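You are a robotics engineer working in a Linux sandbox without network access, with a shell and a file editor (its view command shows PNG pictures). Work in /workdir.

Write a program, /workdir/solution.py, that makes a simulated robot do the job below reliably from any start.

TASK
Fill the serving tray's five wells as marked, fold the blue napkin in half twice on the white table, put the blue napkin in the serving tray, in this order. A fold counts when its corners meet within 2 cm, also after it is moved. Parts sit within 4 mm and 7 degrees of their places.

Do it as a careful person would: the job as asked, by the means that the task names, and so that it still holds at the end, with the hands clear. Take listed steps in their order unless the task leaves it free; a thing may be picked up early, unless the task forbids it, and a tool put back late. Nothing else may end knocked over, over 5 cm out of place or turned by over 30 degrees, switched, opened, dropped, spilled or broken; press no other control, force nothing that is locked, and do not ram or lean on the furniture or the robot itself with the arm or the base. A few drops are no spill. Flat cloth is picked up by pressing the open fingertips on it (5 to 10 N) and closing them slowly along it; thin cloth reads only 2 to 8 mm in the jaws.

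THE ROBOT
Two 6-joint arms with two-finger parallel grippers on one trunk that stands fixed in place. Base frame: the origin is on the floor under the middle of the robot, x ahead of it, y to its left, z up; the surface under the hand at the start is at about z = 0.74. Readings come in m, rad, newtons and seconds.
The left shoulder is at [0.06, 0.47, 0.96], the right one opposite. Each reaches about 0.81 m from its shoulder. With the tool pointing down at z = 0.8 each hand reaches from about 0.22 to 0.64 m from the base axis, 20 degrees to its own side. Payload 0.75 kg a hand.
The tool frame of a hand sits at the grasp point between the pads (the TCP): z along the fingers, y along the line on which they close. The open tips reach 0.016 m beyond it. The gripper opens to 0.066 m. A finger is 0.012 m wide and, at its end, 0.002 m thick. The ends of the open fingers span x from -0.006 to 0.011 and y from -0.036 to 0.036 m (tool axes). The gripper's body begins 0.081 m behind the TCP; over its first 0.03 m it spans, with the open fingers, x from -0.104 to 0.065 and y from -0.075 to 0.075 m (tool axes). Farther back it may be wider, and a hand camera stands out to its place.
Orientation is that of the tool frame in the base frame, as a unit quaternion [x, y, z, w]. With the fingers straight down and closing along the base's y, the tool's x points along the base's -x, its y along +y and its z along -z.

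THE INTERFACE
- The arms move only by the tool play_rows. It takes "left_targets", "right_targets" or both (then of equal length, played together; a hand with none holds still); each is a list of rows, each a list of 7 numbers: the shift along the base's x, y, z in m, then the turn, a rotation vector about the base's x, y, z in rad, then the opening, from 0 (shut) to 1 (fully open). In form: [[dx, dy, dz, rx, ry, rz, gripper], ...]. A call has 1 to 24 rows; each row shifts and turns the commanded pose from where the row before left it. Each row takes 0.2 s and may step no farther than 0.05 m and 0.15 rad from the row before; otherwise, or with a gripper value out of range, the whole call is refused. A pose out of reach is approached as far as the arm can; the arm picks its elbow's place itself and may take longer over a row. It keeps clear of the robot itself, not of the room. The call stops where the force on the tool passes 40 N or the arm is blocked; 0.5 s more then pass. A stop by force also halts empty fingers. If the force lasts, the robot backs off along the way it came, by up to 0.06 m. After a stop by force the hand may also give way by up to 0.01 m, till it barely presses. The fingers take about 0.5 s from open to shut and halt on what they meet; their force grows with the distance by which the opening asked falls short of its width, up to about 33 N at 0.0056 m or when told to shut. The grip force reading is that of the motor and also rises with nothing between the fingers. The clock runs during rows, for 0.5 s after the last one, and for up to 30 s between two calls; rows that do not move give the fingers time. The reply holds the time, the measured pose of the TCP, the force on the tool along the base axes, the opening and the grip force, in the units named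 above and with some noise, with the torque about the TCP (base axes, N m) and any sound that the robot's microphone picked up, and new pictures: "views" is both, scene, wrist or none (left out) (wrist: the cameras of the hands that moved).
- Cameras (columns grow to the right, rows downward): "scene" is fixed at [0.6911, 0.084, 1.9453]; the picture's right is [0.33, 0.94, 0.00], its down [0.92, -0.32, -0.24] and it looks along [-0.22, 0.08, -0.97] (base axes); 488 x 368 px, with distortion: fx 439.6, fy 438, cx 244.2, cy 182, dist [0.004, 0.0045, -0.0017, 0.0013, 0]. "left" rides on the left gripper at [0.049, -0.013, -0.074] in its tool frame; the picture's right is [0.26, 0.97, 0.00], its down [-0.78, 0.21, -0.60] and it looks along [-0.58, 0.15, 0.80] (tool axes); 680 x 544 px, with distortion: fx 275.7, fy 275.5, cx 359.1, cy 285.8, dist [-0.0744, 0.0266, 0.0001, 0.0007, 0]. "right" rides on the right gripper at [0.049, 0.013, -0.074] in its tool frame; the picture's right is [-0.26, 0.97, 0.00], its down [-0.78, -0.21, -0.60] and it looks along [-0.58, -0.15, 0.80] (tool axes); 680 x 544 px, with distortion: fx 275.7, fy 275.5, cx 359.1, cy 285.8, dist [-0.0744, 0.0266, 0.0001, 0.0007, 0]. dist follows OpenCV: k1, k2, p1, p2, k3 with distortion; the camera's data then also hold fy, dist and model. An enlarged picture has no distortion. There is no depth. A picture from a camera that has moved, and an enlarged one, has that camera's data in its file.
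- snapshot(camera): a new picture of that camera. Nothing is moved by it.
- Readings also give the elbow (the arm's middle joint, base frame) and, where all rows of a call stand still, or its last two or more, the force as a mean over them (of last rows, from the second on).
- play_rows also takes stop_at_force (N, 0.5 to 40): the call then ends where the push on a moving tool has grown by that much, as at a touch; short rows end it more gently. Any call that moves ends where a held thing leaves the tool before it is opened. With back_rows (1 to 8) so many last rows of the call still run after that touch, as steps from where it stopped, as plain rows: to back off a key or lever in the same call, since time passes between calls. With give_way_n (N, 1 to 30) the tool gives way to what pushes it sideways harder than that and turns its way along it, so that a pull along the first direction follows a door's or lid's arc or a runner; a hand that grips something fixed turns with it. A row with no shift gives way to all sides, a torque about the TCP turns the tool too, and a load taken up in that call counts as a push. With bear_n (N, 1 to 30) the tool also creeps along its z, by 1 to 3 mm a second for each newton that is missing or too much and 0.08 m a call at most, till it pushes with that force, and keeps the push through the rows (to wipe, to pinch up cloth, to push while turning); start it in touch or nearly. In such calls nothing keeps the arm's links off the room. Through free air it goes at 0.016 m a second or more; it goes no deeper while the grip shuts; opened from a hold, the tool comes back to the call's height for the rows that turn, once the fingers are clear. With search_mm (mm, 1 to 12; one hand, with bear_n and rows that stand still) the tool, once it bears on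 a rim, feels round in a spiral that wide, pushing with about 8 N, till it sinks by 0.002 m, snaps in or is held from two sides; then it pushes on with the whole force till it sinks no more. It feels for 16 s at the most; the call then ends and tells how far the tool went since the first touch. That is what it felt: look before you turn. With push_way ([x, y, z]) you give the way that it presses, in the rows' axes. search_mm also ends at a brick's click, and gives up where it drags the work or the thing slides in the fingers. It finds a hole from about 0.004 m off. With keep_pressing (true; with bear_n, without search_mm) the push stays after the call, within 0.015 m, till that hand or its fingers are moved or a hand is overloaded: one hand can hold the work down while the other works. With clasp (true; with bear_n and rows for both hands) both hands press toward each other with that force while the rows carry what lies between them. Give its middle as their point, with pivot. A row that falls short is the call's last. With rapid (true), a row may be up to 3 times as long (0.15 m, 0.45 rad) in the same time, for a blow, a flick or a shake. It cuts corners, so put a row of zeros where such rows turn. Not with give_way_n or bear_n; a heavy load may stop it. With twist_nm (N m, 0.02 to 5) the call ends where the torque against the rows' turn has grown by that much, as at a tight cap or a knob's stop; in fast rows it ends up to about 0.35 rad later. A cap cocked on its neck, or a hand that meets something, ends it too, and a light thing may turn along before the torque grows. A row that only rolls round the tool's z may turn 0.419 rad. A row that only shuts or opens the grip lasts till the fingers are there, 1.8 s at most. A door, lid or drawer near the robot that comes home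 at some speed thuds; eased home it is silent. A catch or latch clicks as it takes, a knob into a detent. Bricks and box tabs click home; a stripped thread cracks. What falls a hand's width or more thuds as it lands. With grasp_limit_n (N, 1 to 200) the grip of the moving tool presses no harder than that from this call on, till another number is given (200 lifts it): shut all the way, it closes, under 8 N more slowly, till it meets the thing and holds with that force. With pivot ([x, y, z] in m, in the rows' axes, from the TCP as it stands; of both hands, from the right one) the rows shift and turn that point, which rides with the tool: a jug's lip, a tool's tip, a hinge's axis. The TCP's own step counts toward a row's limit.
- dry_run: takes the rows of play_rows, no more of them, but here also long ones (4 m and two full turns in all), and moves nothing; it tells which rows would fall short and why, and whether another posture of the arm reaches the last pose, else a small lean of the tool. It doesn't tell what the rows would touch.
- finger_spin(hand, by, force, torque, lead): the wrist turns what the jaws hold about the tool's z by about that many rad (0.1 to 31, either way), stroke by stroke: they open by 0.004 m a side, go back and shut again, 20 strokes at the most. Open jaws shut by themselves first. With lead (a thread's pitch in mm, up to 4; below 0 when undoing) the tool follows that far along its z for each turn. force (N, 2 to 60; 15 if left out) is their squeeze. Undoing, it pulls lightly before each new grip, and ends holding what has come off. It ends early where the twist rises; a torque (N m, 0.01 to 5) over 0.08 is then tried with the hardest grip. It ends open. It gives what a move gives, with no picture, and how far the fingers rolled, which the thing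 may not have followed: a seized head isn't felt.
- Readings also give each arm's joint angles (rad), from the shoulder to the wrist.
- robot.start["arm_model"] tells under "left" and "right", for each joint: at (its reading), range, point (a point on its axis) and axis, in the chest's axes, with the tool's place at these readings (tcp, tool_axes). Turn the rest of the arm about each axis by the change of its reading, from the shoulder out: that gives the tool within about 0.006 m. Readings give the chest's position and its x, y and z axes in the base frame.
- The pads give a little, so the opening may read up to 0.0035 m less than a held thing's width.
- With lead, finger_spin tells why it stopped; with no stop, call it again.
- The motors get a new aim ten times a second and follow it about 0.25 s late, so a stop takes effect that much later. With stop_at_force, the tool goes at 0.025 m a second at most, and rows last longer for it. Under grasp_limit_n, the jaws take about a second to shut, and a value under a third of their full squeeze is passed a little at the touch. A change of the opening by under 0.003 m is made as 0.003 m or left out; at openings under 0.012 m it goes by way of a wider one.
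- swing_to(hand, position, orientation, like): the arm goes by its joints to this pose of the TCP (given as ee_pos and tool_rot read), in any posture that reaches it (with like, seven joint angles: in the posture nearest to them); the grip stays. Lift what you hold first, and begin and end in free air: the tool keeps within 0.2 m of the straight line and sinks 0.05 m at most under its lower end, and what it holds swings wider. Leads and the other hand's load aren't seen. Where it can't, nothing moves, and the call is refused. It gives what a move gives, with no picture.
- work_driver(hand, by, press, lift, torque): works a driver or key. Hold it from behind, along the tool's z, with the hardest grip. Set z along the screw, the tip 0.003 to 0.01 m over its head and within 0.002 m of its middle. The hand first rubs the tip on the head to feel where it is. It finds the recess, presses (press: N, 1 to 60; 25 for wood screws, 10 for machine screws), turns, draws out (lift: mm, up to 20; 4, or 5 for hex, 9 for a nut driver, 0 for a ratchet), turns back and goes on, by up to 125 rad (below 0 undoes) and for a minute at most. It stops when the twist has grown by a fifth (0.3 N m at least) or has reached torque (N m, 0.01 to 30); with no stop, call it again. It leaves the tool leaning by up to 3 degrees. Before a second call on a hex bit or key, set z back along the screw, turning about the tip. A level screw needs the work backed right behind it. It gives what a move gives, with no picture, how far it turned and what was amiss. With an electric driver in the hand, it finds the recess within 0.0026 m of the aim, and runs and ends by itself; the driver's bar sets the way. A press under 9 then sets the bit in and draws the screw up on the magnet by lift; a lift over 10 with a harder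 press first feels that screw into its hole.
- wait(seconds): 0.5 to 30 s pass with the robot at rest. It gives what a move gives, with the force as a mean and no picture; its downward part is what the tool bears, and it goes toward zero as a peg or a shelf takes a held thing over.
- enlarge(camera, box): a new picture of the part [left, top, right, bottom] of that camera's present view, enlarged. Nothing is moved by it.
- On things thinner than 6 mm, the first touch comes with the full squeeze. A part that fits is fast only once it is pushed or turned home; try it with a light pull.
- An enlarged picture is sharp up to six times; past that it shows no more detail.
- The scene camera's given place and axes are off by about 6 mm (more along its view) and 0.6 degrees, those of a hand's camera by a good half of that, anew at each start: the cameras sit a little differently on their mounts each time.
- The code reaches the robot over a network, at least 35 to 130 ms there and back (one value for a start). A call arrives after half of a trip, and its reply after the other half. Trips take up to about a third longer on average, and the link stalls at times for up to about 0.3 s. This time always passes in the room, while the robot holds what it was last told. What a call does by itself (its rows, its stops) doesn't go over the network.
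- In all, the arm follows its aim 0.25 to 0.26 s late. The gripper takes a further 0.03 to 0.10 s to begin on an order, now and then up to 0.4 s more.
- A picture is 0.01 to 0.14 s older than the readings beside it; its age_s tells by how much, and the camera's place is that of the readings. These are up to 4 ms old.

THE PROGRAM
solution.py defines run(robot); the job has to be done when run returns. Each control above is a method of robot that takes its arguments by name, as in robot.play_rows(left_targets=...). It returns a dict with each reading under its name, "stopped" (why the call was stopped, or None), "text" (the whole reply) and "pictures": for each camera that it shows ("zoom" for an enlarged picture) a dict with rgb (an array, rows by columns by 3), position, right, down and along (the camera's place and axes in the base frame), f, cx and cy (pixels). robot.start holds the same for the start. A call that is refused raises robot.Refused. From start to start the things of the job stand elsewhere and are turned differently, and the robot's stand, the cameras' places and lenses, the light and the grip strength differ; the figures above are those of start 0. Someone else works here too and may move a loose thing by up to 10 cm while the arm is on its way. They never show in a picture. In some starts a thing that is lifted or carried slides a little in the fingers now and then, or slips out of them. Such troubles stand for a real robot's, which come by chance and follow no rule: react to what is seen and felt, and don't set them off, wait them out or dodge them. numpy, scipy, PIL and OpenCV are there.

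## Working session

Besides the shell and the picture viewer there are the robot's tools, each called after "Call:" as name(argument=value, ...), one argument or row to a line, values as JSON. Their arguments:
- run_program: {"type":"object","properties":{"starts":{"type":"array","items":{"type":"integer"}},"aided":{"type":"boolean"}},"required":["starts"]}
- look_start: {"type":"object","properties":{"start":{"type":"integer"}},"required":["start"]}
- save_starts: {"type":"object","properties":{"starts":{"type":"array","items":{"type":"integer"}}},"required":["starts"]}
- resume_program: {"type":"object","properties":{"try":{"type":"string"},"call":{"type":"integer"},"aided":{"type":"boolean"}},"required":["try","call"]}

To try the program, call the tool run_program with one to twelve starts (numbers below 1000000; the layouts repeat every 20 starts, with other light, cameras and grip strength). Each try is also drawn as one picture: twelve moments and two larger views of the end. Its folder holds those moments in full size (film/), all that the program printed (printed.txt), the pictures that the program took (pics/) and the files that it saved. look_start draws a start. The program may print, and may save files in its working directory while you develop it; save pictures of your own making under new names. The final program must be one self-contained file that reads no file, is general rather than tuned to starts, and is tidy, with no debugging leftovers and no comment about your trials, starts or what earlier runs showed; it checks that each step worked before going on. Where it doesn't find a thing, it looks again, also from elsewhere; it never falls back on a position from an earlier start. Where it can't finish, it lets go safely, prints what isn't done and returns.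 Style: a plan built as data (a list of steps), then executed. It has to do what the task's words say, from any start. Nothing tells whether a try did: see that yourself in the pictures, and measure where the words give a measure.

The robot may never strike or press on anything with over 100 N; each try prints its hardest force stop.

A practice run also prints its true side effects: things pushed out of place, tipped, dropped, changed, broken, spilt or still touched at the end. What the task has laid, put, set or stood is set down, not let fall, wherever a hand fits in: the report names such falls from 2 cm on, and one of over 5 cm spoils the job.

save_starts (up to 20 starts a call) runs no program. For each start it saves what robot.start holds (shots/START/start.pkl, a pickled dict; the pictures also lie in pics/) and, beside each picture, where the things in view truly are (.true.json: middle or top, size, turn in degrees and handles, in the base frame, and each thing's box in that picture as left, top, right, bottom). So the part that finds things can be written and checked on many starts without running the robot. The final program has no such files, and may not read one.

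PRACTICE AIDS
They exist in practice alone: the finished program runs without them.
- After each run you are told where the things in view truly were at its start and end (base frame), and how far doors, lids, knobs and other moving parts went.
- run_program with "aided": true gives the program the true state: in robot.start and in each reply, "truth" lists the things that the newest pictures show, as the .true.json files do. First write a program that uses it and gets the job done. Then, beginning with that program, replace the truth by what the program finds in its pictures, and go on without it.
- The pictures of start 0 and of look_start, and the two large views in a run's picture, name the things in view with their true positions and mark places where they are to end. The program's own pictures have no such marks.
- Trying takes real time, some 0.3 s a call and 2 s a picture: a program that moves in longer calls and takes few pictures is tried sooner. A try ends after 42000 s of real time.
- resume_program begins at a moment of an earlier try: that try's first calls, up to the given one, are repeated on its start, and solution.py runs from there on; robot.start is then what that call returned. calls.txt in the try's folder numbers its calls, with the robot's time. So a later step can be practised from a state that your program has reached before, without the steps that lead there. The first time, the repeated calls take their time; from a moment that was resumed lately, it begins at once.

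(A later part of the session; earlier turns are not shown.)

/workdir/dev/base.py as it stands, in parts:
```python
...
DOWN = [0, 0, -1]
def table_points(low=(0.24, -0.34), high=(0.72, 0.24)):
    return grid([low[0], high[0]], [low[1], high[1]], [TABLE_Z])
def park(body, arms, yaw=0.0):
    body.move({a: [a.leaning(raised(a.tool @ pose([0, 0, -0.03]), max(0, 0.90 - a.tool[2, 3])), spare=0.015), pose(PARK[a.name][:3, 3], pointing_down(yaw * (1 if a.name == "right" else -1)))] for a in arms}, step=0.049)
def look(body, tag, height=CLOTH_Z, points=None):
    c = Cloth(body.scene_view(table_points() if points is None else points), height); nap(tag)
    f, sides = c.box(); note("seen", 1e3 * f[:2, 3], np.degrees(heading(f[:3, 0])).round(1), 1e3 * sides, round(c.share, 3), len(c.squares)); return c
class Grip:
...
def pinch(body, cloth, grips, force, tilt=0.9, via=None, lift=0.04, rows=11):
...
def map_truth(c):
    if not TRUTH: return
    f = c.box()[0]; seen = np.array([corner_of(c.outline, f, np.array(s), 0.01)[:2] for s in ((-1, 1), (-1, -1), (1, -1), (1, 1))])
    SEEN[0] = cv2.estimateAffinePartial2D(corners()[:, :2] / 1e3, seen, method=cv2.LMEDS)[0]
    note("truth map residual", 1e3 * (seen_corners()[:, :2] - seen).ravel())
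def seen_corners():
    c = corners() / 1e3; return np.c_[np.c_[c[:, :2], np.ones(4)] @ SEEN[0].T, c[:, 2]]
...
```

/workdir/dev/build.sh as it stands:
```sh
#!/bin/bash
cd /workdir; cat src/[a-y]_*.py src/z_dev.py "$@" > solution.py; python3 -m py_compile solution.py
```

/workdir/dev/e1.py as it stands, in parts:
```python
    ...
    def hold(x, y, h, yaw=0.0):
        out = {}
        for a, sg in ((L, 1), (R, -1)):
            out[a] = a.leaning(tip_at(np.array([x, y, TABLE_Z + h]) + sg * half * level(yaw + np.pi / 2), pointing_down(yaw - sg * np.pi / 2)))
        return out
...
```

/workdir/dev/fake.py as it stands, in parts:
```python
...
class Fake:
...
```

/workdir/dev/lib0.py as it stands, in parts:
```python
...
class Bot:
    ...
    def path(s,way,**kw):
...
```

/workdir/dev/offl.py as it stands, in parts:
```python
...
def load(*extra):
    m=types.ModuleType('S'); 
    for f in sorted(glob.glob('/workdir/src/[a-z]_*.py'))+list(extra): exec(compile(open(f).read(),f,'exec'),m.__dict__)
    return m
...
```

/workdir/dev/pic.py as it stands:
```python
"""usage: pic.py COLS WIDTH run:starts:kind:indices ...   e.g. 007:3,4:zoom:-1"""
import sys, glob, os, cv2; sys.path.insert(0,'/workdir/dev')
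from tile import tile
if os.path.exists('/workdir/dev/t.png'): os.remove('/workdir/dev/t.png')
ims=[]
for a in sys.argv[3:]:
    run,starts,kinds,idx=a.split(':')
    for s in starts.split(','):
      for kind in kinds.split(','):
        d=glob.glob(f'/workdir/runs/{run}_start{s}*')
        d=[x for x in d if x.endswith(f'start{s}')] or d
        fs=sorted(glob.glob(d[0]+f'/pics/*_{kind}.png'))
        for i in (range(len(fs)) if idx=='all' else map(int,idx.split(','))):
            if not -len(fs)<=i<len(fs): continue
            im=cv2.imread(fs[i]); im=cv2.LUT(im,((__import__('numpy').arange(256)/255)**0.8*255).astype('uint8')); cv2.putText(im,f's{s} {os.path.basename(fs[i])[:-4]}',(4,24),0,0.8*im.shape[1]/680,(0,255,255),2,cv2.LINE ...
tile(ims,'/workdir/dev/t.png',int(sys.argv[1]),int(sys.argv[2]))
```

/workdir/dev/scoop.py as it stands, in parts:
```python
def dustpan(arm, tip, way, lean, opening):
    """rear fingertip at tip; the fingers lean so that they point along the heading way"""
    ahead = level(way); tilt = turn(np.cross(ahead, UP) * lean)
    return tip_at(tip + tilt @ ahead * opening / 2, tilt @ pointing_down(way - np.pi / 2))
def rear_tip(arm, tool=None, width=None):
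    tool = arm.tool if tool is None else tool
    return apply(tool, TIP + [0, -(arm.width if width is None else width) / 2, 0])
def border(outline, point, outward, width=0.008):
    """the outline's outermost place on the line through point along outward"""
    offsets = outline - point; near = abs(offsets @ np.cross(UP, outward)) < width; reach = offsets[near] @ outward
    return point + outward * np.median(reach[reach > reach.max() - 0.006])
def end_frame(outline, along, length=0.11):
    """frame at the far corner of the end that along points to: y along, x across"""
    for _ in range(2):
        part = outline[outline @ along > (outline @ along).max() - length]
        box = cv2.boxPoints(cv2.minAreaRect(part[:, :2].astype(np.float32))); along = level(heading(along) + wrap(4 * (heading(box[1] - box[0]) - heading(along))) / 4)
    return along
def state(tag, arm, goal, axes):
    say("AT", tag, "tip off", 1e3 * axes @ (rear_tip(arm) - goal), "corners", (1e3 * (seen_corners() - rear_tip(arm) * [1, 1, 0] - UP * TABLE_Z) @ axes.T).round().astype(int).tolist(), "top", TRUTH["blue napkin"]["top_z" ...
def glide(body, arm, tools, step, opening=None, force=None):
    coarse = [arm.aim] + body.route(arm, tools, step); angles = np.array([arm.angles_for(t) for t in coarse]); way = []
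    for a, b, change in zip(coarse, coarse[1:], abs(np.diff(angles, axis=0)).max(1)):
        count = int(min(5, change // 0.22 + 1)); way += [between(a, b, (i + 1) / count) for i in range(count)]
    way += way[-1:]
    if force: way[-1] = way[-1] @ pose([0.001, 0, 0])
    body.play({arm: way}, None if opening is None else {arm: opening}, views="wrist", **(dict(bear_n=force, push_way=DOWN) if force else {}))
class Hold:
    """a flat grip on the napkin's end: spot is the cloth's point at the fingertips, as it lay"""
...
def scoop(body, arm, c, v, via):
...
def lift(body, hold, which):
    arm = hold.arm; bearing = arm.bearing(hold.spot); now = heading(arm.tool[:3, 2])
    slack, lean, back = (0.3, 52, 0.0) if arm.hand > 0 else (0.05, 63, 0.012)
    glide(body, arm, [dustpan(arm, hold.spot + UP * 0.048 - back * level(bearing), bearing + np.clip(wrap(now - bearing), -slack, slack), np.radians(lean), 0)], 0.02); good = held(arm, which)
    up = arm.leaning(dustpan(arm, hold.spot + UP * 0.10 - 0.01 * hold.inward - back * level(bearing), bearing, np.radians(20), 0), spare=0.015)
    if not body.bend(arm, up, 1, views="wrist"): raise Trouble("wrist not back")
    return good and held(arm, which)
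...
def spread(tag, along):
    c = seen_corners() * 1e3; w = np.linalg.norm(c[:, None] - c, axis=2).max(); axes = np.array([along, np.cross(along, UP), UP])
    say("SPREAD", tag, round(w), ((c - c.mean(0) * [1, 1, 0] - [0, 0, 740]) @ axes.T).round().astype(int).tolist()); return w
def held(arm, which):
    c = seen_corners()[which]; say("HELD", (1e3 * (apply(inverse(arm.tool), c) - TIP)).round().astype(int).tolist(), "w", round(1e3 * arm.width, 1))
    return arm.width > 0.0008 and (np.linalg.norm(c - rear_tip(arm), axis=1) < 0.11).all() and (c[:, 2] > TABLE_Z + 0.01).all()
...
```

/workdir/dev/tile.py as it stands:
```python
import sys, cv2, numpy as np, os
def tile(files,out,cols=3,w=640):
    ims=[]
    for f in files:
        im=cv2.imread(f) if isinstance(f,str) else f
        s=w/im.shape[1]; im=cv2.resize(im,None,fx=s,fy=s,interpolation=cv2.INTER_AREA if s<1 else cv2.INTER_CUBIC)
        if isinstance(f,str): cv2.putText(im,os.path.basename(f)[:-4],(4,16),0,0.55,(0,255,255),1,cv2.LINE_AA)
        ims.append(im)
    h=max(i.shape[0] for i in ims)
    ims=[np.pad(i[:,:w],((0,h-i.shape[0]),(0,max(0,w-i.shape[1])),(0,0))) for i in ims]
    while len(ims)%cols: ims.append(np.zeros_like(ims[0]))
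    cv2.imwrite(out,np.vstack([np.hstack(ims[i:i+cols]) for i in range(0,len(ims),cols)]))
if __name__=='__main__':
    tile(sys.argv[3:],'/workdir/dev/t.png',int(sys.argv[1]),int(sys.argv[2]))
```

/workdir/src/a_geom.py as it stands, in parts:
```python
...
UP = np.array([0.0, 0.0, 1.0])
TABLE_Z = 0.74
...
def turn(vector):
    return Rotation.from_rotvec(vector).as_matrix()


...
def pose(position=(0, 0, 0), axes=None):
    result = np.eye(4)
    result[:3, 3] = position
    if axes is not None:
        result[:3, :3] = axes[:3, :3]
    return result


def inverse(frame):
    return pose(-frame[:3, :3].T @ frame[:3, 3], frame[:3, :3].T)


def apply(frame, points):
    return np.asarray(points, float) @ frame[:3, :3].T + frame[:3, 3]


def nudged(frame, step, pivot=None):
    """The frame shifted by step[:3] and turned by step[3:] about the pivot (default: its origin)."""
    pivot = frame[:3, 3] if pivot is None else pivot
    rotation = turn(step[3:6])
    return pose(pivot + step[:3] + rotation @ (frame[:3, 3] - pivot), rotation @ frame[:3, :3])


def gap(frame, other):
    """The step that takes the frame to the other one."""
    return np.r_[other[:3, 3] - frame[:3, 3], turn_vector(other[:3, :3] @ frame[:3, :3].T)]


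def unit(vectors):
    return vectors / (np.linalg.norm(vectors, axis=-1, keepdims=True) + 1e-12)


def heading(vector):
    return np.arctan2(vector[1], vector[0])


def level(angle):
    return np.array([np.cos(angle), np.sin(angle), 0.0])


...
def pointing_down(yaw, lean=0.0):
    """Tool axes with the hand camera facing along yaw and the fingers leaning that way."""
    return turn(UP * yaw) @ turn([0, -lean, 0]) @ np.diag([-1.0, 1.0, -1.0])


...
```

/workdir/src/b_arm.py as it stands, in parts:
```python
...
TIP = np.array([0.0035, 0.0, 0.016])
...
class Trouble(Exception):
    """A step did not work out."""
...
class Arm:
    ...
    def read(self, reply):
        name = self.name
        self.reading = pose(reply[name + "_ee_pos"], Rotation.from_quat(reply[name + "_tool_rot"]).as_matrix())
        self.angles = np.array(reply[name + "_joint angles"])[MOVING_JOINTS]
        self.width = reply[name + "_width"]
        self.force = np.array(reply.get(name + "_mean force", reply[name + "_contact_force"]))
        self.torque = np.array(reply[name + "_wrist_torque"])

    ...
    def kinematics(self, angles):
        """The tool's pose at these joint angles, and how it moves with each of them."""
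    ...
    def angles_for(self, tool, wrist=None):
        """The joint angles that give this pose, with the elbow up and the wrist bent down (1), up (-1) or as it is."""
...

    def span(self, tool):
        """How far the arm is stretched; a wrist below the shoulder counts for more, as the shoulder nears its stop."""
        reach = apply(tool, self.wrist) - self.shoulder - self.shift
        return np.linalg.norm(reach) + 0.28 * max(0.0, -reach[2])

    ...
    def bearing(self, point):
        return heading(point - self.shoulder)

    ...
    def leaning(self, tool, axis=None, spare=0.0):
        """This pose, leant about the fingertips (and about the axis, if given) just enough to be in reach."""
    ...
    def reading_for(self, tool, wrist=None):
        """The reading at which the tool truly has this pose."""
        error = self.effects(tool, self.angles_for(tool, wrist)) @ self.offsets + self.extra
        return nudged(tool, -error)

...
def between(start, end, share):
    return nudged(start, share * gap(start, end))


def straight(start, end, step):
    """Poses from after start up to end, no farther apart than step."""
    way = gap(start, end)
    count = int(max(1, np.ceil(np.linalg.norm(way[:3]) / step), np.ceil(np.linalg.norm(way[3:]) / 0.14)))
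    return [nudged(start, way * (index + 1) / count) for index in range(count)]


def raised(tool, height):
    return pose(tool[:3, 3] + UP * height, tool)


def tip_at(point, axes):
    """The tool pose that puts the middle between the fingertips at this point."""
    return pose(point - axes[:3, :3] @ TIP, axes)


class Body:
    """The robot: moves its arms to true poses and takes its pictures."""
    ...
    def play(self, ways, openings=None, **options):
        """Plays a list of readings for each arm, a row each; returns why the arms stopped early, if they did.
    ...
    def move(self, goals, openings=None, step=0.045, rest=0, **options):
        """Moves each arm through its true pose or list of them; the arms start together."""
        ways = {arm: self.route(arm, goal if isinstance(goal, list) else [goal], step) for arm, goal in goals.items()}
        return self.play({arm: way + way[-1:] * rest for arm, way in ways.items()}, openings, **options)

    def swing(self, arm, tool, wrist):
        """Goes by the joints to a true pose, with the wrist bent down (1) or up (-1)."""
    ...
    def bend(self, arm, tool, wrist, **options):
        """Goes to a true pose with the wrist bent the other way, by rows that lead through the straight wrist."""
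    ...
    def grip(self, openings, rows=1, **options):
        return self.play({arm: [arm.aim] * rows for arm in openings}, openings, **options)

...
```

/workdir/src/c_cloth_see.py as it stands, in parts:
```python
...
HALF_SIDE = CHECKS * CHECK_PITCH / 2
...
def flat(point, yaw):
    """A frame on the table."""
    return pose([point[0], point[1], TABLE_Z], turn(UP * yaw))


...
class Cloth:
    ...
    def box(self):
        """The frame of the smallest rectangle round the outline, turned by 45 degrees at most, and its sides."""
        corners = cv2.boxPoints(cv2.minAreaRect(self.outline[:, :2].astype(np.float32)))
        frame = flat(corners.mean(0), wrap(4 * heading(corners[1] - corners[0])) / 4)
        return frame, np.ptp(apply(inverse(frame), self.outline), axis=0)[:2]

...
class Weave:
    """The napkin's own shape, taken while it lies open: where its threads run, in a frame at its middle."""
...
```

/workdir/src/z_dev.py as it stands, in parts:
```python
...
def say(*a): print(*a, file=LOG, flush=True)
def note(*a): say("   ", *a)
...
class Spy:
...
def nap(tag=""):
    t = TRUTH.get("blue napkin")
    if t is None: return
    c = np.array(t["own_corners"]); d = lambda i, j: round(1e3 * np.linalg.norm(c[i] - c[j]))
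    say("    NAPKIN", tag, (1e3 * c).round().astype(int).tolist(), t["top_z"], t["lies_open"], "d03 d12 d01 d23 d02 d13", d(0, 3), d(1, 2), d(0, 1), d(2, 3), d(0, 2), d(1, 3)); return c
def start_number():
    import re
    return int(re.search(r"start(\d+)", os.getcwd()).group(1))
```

View /workdir/dev/t.png

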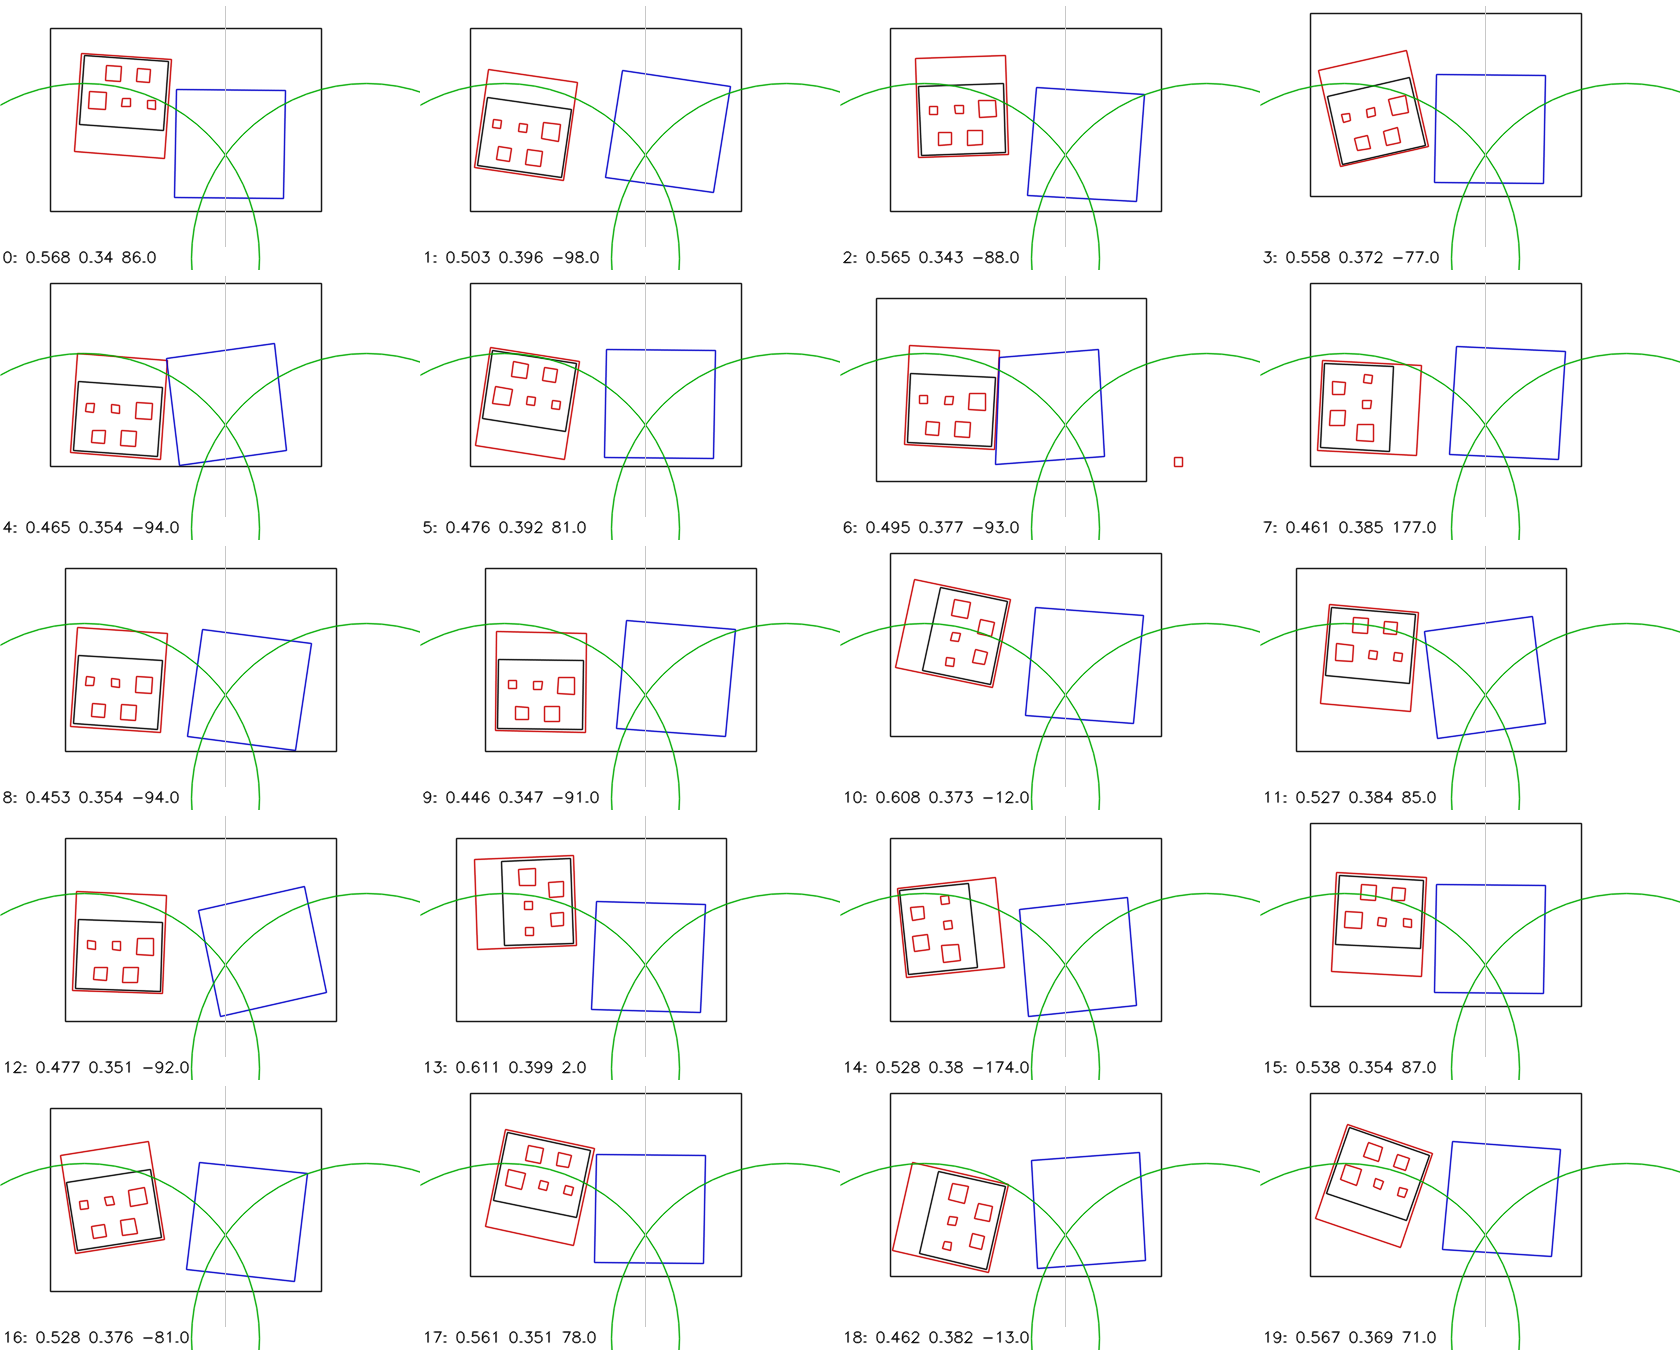

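```bash
cd /workdir && python3 dev/pic.py 3 600 023:5:right:7,8 023:8:right:7 023:5,8,11:zoom:1
```

```text
(no output)
```

View /workdir/dev/t.png

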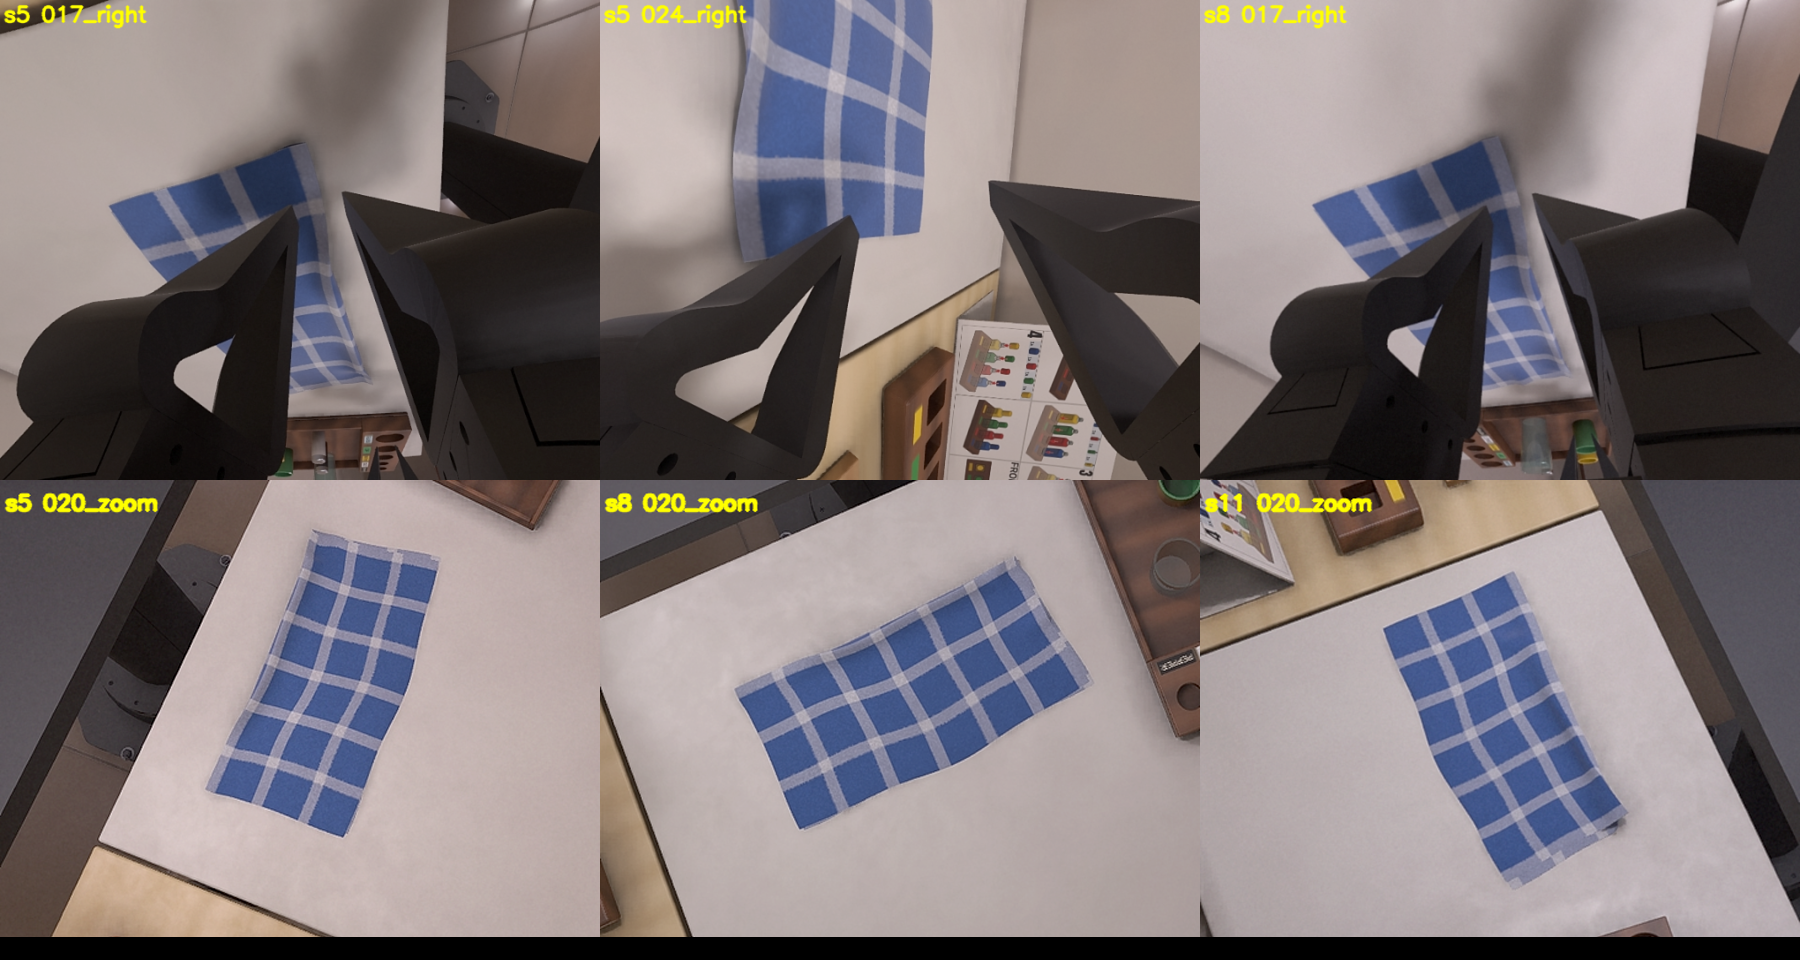

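```bash
cd /workdir && cat > dev/pic2.py <<'E'
"""usage: pic2.py COLS WIDTH run:start:kind:call,call ... (pictures by call number, nearest at or after)"""
import sys, glob, os, cv2, numpy as np; sys.path.insert(0,'/workdir/dev')
from tile import tile
ims=[]
for a in sys.argv[3:]:
    run,starts,kind,idx=a.split(':')
    for s in starts.split(','):
        fs=sorted(glob.glob(f'/workdir/runs/{run}_start{s}/pics/*_{kind}.png'))
        for i in map(int,idx.split(',')):
            f=[x for x in fs if int(os.path.basename(x)[:3])>=i][0]
            im=cv2.LUT(cv2.imread(f),((np.arange(256)/255)**0.8*255).astype('uint8')); cv2.putText(im,f's{s} {os.path.basename(f)[:-4]}',(4,24),0,0.8*im.shape[1]/680,(0,255,255),2,cv2.LINE_AA); ims.append(im)
tile(ims,'/workdir/dev/t.png',int(sys.argv[1]),int(sys.argv[2]))
E
python3 dev/pic2.py 3 560 023:5:right:48,51,52 023:1:right:49,52,53 023:11:right:49,52,53
```

```text
(no output)
```

View /workdir/dev/t.png

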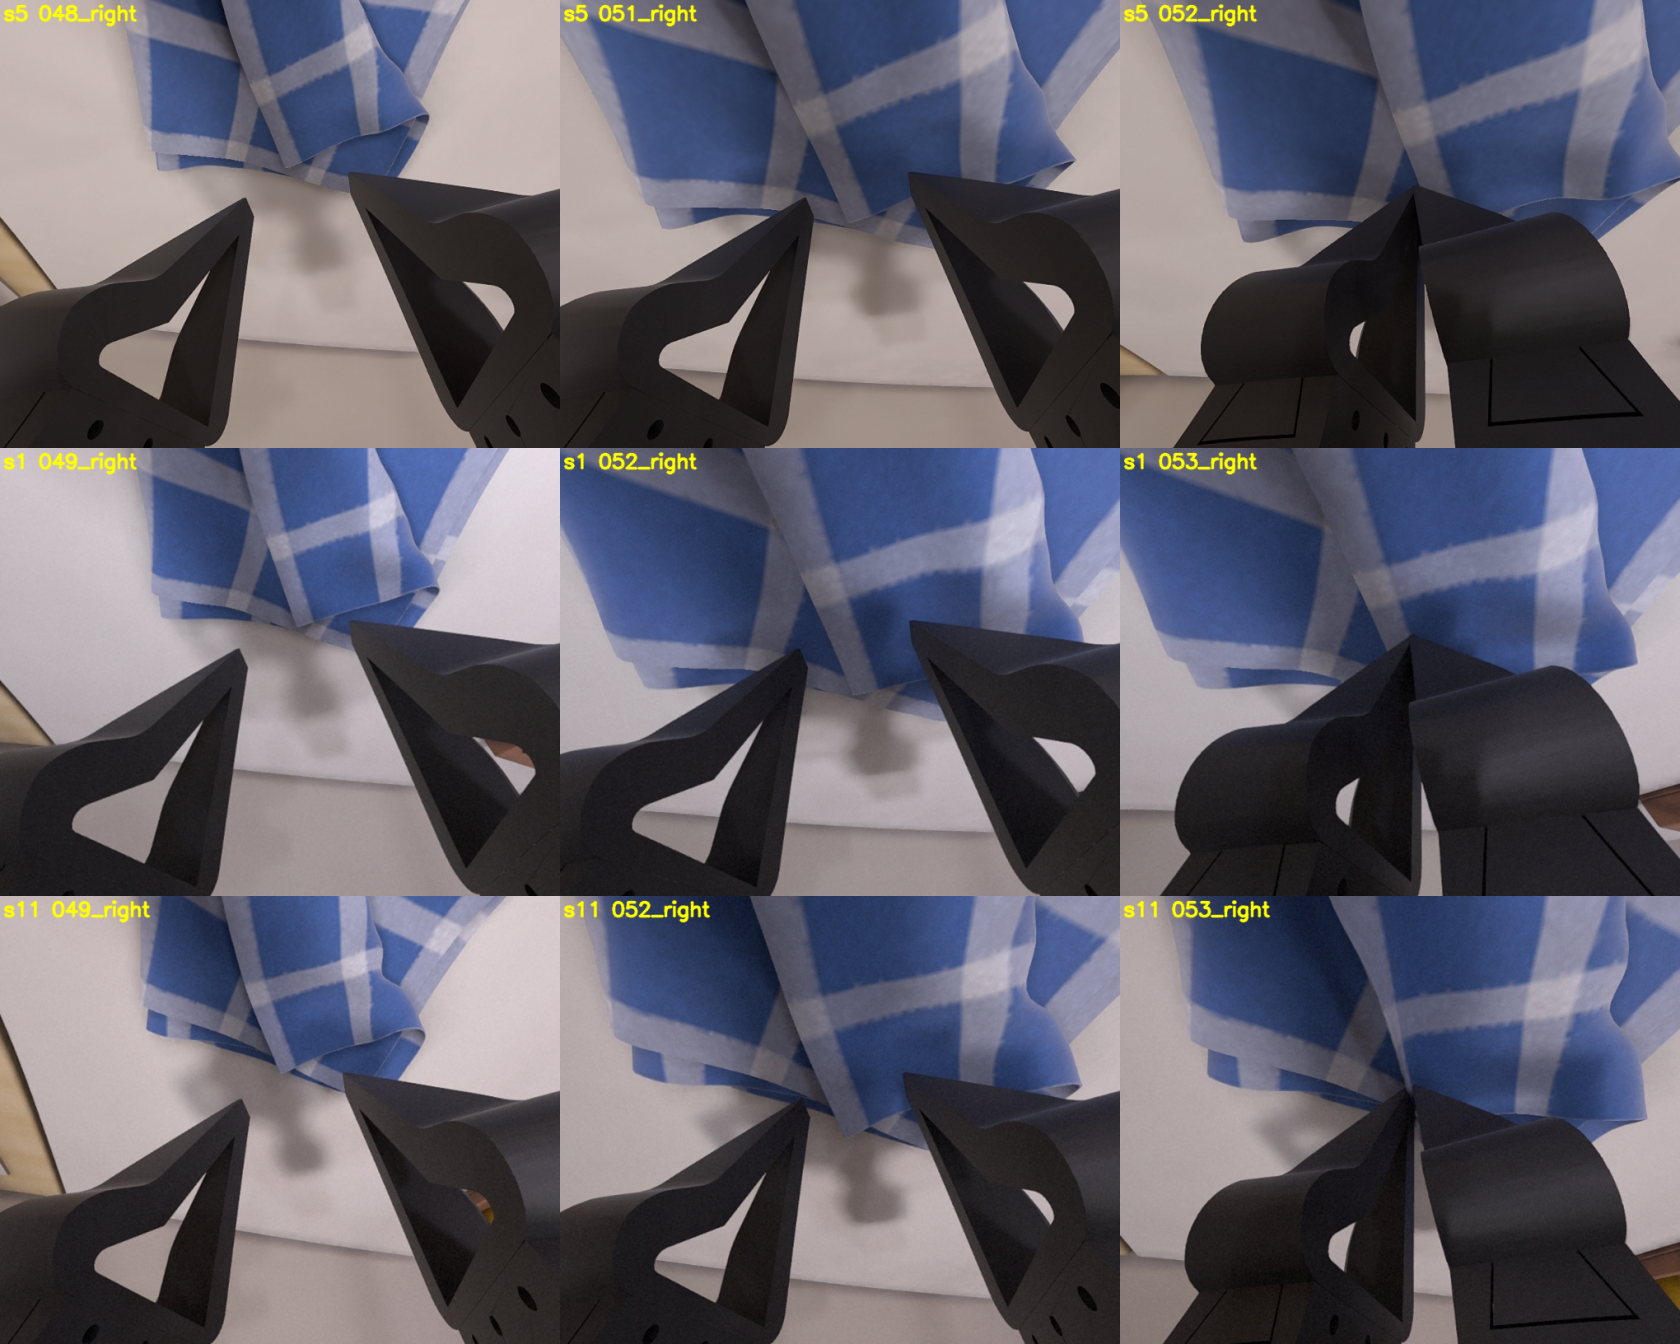

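```bash
cd /workdir && python3 - <<'E'
import re
s=open('src/b_arm.py').read()
s=s.replace('''    def span(self, tool):''','''    def through_straight_wrist(self, start, end, wrist, tips):
        """Readings from one to another with the wrist bent the other way; the fingertips pass through these points."""
        first, last = self.angles_for(start), self.angles_for(end, wrist)
        angles, way = first.copy(), []
        for index, tip in enumerate(tips):
            angles[3:] = (first + (last - first) * (index + 1) / len(tips))[3:]
            for _ in range(6):
                tool, slopes = self.kinematics(angles)
                moves = slopes[:3, :3] + np.cross(slopes[3:, :3].T, tool[:3, :3] @ TIP).T
                angles[:3] += np.linalg.solve(moves.T @ moves + 1e-5 * np.eye(3), moves.T @ (tip - apply(tool, TIP)))
            way.append(self.kinematics(angles)[0])
        return way

    def span(self, tool):''')
open('src/b_arm.py','w').write(s)
E
cat > dev/optb.py <<'E'
def pan(tip, way, lean, opening):
    return dustpan(None, tip, way, np.radians(lean), opening)

def first_fold(body, v):
    """hangs the napkin by the middles of its side edges and lays it down doubled; the left hand ends with its lower finger under it"""
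    L, R = body.left, body.right
    park(body, (L, R), 0.8); c = look(body, "start"); w = Weave(c); map_truth(c)
    pts = {L: apply(w.frame, w.at(0, HALF_SIDE - v["inset"])), R: apply(w.frame, w.at(0, 0.018 - HALF_SIDE))}
    across = heading(pts[R] - pts[L]); spots = {}
    for a, yaw in ((L, across), (R, across + np.pi)):
        t = tip_at(pts[a], pointing_down(yaw, np.radians(v["beta"]) * (a is L))); spots[a] = a.leaning(t, t[:3, 1], 0.012)
    if not pinch(body, c, {a: Grip(t, 0.047) for a, t in spots.items()}, 4): raise Trouble("FAILED pinch 1")
    origin = flat((pts[L] + pts[R]) / 2, across - np.pi / 2); half = np.linalg.norm(pts[L] - pts[R]) / 2
    end = flat(np.add((v["x"], v["y"] - half), (L.shift + R.shift)[:2] / 2), np.pi)
    length, roll, extra = 0.1575, np.radians(15), 0.03
    rel = {a: inverse(origin) @ t for a, t in spots.items()}
    def at(frame): return {a: a.leaning(frame @ rel[a], None, spare=0.012) for a in spots}
    def back(d, h, r=0.0): return end @ pose([-d, 0, h], turn([0, r, 0]))
    run = 1.18 * length + extra; high = length + 0.02
    top = raised(pose(origin[:3, 3] + [-0.02, 0, 0], origin), high); start = back(run, high, roll / 2)
    poses = [at(f) for f in [between(origin, top, 0.5), top] + [between(top, start, k / 4) for k in range(1, 5)]]
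    body.move({a: [p[a] for p in poses] for a in spots}, step=0.025, rest=2); nap("hanging")
    frames = [start]
    for f in (back((run + extra) / 2, length / 2 + 0.017, roll * 0.75), back(extra, 0.014, roll)): frames += straight(frames[-1], f, 0.018)
    tail = straight(frames[-1], back(0, 0.004, roll), 0.018); frames = frames[1:]
    first = np.radians(v["first"]); tips = [apply(at(f)[L], TIP) for f in frames + tail]
    pans = [L.reading_for(pan(t, first, 44, 0), -1) for t in tips[len(frames) - 1:]]
    errors = apply(L.aim, TIP) - apply(at(start)[L], TIP), apply(pans[0], TIP) - tips[len(frames) - 1]
    shares = np.linspace(0, 1, len(frames) + 1)[1:]
    way = L.through_straight_wrist(L.aim, pans[0], -1, [t + errors[0] + s * (errors[1] - errors[0]) for t, s in zip(tips, shares)])
    note("wrist", np.degrees(L.angles), "->", np.degrees(L.angles_for(pans[0], -1)))
    body.play({L: way + pans[1:] + pans[-1:], R: [R.reading_for(at(f)[R]) for f in frames + tail + tail[-1:]]}, views="both"); note("wrist", np.degrees(L.angles)); nap("laid")
    if L.angles[4] > 0: raise Trouble("wrist did not bend over")
    R.aim = R.reading; L.aim = L.reading
    def release():
        body.move({R: at(back(0, 0.012, roll))[R]}, step=0.02, rest=1); R.aim = R.reading; body.grip({R: 0.02})
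        body.move({R: [at(f)[R] for f in (back(-0.022, 0.018, roll / 2), back(-0.03, 0.05), back(-0.02, 0.1))] + [pose([0.30, -0.40, 0.98], pointing_down(0.8))]}, step=0.025)
    if v["pin"] != "hold": release()
    return w, release

def slide(body, v, release):
    L, R = body.left, body.right; w, lean, first = v["opening"], v["lean"], np.radians(v["first"])
    c = look(body, "fold1", TABLE_Z + 0.0035, table_points((0.26, -0.36), (0.6, 0.14))); frame, sides = c.box(); across, inward = frame[:3, 0], -frame[:3, 1]; axes = np.array([across, inward, UP]); spread("fold1", inward)
    start = rear_tip(L); state("laid", L, start, axes)
    side = border(c.outline, frame[:3, 3] + 0.045 * across, -inward, 0.02); far = ((c.outline[(c.outline - side) @ inward < 0.05] - side) @ across).max()
    goal = side + (far - v["from"]) * across + v["depth"] * inward; note("side", 1e3 * side, "goal from start", 1e3 * axes @ (goal - start))
    if v["pin"] == "press":
        spot = side + 0.19 * inward + 0.0 * across; t = tip_at(spot, pointing_down(np.pi / 2 + heading(across))); t = R.leaning(t, t[:3, 1], 0.012)
        body.move({R: [R.leaning(raised(t, 0.08)), raised(t, 0.016)]}, {R: 0.05}); R.aim = R.reading
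        body.grip({R: 0.05}, rows=8, bear_n=3, push_way=DOWN, keep_pressing=True)
    ahead = level(first); low = start * [1, 1, 0] + UP * (TABLE_Z + 0.006) + v["advance"] * ahead
    widths = np.linspace(0.0, w, 6)[1:]
    tools = [pan(start + (low - start) * x / w, first, 44 + (lean - 44) * (x / w) ** 2, x) for x in widths]
    body.play({L: [L.reading_for(t) for t in tools + tools[-1:]]}, {L: [0.0] + list(np.maximum(widths, 0.013))}, views="wrist"); state("open", L, low, axes); L.aim = L.reading
    body.grip({L: w}, rows=6, bear_n=2, push_way=DOWN, views="wrist"); state("down", L, low, axes)
    here = rear_tip(L); floor = here[2]; plough = heading(across) - np.radians(v["plough"])
    def low(p): return p * [1, 1, 0] + UP * (floor + v["rise"])
    turned = here + 0.3 * (goal - here) + 0.7 * inward * ((goal - here) @ inward) * 0.5
    glide(body, L, [pan(low(here + s * (turned - here)), first + s * (plough - first), lean, w) for s in np.linspace(0, 1, 6)[1:]], v["slide"]); state("turned", L, turned, axes)
    glide(body, L, [pan(low(turned + s * (goal - turned)), plough, lean, w) for s in (0.5, 1)], v["slide"]); state("slid", L, goal, axes)
    L.aim = L.reading
    spot = rear_tip(L); widths = list(np.linspace(w, 0.013, 5)[1:]) + [0.0] * 3; shares = [0.3, 0.55, 0.8, 1, 1, 1, 1]
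    tools = [pan(spot + UP * max(0.002, floor + 0.009 - spot[2]) * s, plough, lean + s * (47 - lean), x) for s, x in zip(shares, widths)]
    body.play({L: [L.reading_for(t) @ pose([0.001 * (i % 2), 0, 0]) for i, t in enumerate(tools)]}, {L: widths}, views="wrist"); state("shut", L, spot, axes)
    if v["pin"] == "hold": release()
    if v["pin"] == "press": body.move({R: [R.leaning(raised(R.tool, 0.09)), pose([0.30, -0.40, 0.98], pointing_down(0.8))]})
    return c, Hold(L, rear_tip(L) * [1, 1, 0] + UP * TABLE_Z, across, inward, np.radians(v["plough"]))

def flip(body, hold, v):
    L = body.left; spot, across, along = hold.spot, hold.across, hold.inward; before = seen_corners(); spread("shut", along)
    offset = before[[0, 3]].mean(0) - spot; e, d = offset @ across, -offset @ along; note("corner across, depth", 1e3 * e, 1e3 * d)
    def at(s, h, flip): return L.leaning(hold.at(spot + along * s + UP * h, flip, along), spare=0.012)
    if not lift(body, hold, [0, 3]): raise Trouble("no flat grip")
    first = spot; spot = np.array([v["flip_x"], v["flip_y"], TABLE_Z]) + L.shift * [1, 1, 0]; mid = (first + spot) / 2
    body.move({L: [L.leaning(hold.at(mid + UP * 0.16, 75, along), spare=0.012), at(0, 0.205, 80)]}, step=0.025, rest=1, views="wrist"); held(L, [0, 3])
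    body.move({L: [at(0.06, 0.185, 85), at(0.10, 0.155, 90)]}, step=0.025, rest=1, views="both")
    c = look(body, "drawn", TABLE_Z + 0.0035, table_points((0.24, -0.16), (0.6, 0.22))); along = end_frame(c.outline, along); across = np.cross(UP, along); note("heading", np.degrees(heading(along)))
    def goal(): return (seen_corners()[[1, 2]].mean(0) - (e + v["aside"]) * across - (d + v["extra"]) * along) * [1, 1, 0] + UP * TABLE_Z
    spot = goal(); note("goal", 1e3 * spot)
    body.move({L: [at(-0.075, 0.12, 90), at(-0.03, 0.065, 90), at(-0.012, 0.035, 90)]}, step=0.018, rest=1, views="both"); spread("low", along); L.aim = L.reading; spot = goal()
    body.move({L: at(0, 0.009, 90)}, step=0.01, rest=2, views="both"); L.aim = L.reading; state("laid", L, spot, np.array([across, along, UP])); spread("laid", along); note("lean", np.degrees(np.arccos(-L.tool[2, 2])))
    widths = [0.014, 0.025, 0.036, 0.046]; outward = unit(L.tool[:3, 1] * np.sign(L.tool[:3, 1] @ along) * [1, 1, 0])
    body.play({L: [nudged(L.aim, np.r_[outward * (x / 2 * v["follow"] + 0.003) + UP * x / 2 * abs(L.tool[2, 1]), 0, 0, 0]) for x in widths]}, {L: widths}, views="wrist"); nap("opened")
    body.move({L: [L.leaning(raised(L.tool, h), spare=0.004) for h in (0.03, 0.08)]}, step=0.02, views="wrist"); park(body, (L,), 0.0)
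    c = look(body, "fold2", TABLE_Z + 0.012, table_points((0.24, -0.14), (0.6, 0.22))); spread("fold2", along); return c
E
cat > dev/e12.py <<'E'
def trial(robot):
    s = start_number(); body = Body(Spy(robot)); L, R = body.left, body.right
    park(body, (L, R), 0.8)
    for first, beta, y in ((-35, 20, 0.045), (-35, 0, 0.07), (-45, 20, 0.07), (-25, 10, 0.045)):
        t = L.leaning(tip_at(np.array([0.57, y, 0.74 + 0.177 + 0.03]), turn([0, -0.13, 0]) @ pointing_down(-np.pi / 2, np.radians(beta))), spare=0.012)
        body.move({L: t}, {L: 0.0}, rest=1)
        end = L.reading_for(pan(np.array([0.385, y, 0.784]), np.radians(first), 44, 0), -1); a, b = apply(L.aim, TIP), apply(end, TIP)
        way = L.through_straight_wrist(L.aim, end, -1, [a + s * (b - a) for s in np.linspace(0, 1, 15)[1:]]); q0 = L.angles; t0 = time.time()
        body.play({L: way + way[-1:]})
        say("BEND", first, beta, y, np.degrees(q0), "->", np.degrees(L.angles), "wanted", np.degrees(L.angles_for(end, -1)), 1e3 * gap(L.reading, end)[:3])
        up = L.leaning(pan(np.array([0.42, y, 0.88]), L.bearing(np.array([0.42, y, 0.88])), 20, 0), spare=0.015)
        if L.angles[4] < 0: body.bend(L, up, 1)
        else: body.swing(L, up, 1)
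E
dev/build.sh dev/base.py dev/scoop.py dev/ear.py dev/optb.py dev/e12.py && cat > dev/t19.py <<'E'
import sys; sys.path.insert(0,'dev')
import numpy as np, offl, fake, util
S=offl.load('dev/base.py','dev/scoop.py','dev/ear.py','dev/optb.py','dev/e12.py'); S.start_number=lambda:0; S.trace=lambda *a:None
S.trial(fake.Fake(S,0))
E
python3 dev/t19.py
```

```text
WARN call 3 {('left', 'singular'): np.float64(0.118)}
BEND -35 20 0.045 [ 35.9  43.1  49.6  15.7  55.  -62.3] -> [  59.6   33.3  109.4   76.9  -17.3 -148.1] wanted [  59.6   33.3  109.4   76.9  -17.3 -148.1] [ 0. -0.  0.]
WARN call 4 {('left', 'singular'): np.float64(0.115)}
    bend [  59.6   33.3  109.4   76.9  -17.3 -148.1] [ 50.1  30.3  80.5  -0.2  49.2 -89.5] [ 50.1  30.3  80.5  -0.2  49.2 -89.5] 13
WARN call 6 {('left', 'singular'): np.float64(0.137)}
BEND -35 0 0.07 [ 40.2  42.1  49.4  -6.6  59.5 -47. ] -> [  57.7   31.   114.7   65.4  -17.2 -137.7] wanted [  57.7   31.   114.7   65.5  -17.2 -137.8] [ 0. -0.  0.]
WARN call 7 {('left', 'singular'): np.float64(0.129)}
    bend [  57.7   31.   114.7   65.4  -17.2 -137.7] [ 48.4  26.9  86.3  -0.3  46.8 -89.4] [ 48.4  26.9  86.3  -0.3  46.8 -89.4] 12
WARN call 9 {('left', 'singular'): np.float64(0.121)}
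BEND -45 20 0.07 [ 34.   42.5  49.2  15.2  60.3 -62.8] -> [  53.8   30.1  116.5   31.3  -12.  -114.4] wanted [  53.8   30.1  116.5   31.3  -12.  -114.4] [ 0.  0. -0.]
WARN call 10 {('left', 'singular'): np.float64(0.102)}
    bend [  53.8   30.1  116.5   31.3  -12.  -114.4] [ 48.4  26.9  86.3  -0.3  46.8 -89.4] [ 48.4  26.9  86.3  -0.3  46.8 -89.4] 8
WARN call 12 {('left', 'singular'): np.float64(0.108)}
BEND -25 10 0.045 [ 38.9  42.9  49.3   4.2  54.7 -53.7] -> [  62.8   35.   105.9   93.8  -25.3 -155.1] wanted [  62.8   35.   105.9   93.9  -25.3 -155.2] [ 0. -0.  0.]
WARN call 13 {('left', 'singular'): np.float64(0.132)}
    bend [  62.8   35.   105.9   93.8  -25.3 -155.1] [ 50.1  30.3  80.5  -0.2  49.2 -89.5] [ 50.1  30.3  80.5  -0.2  49.2 -89.5] 17
```

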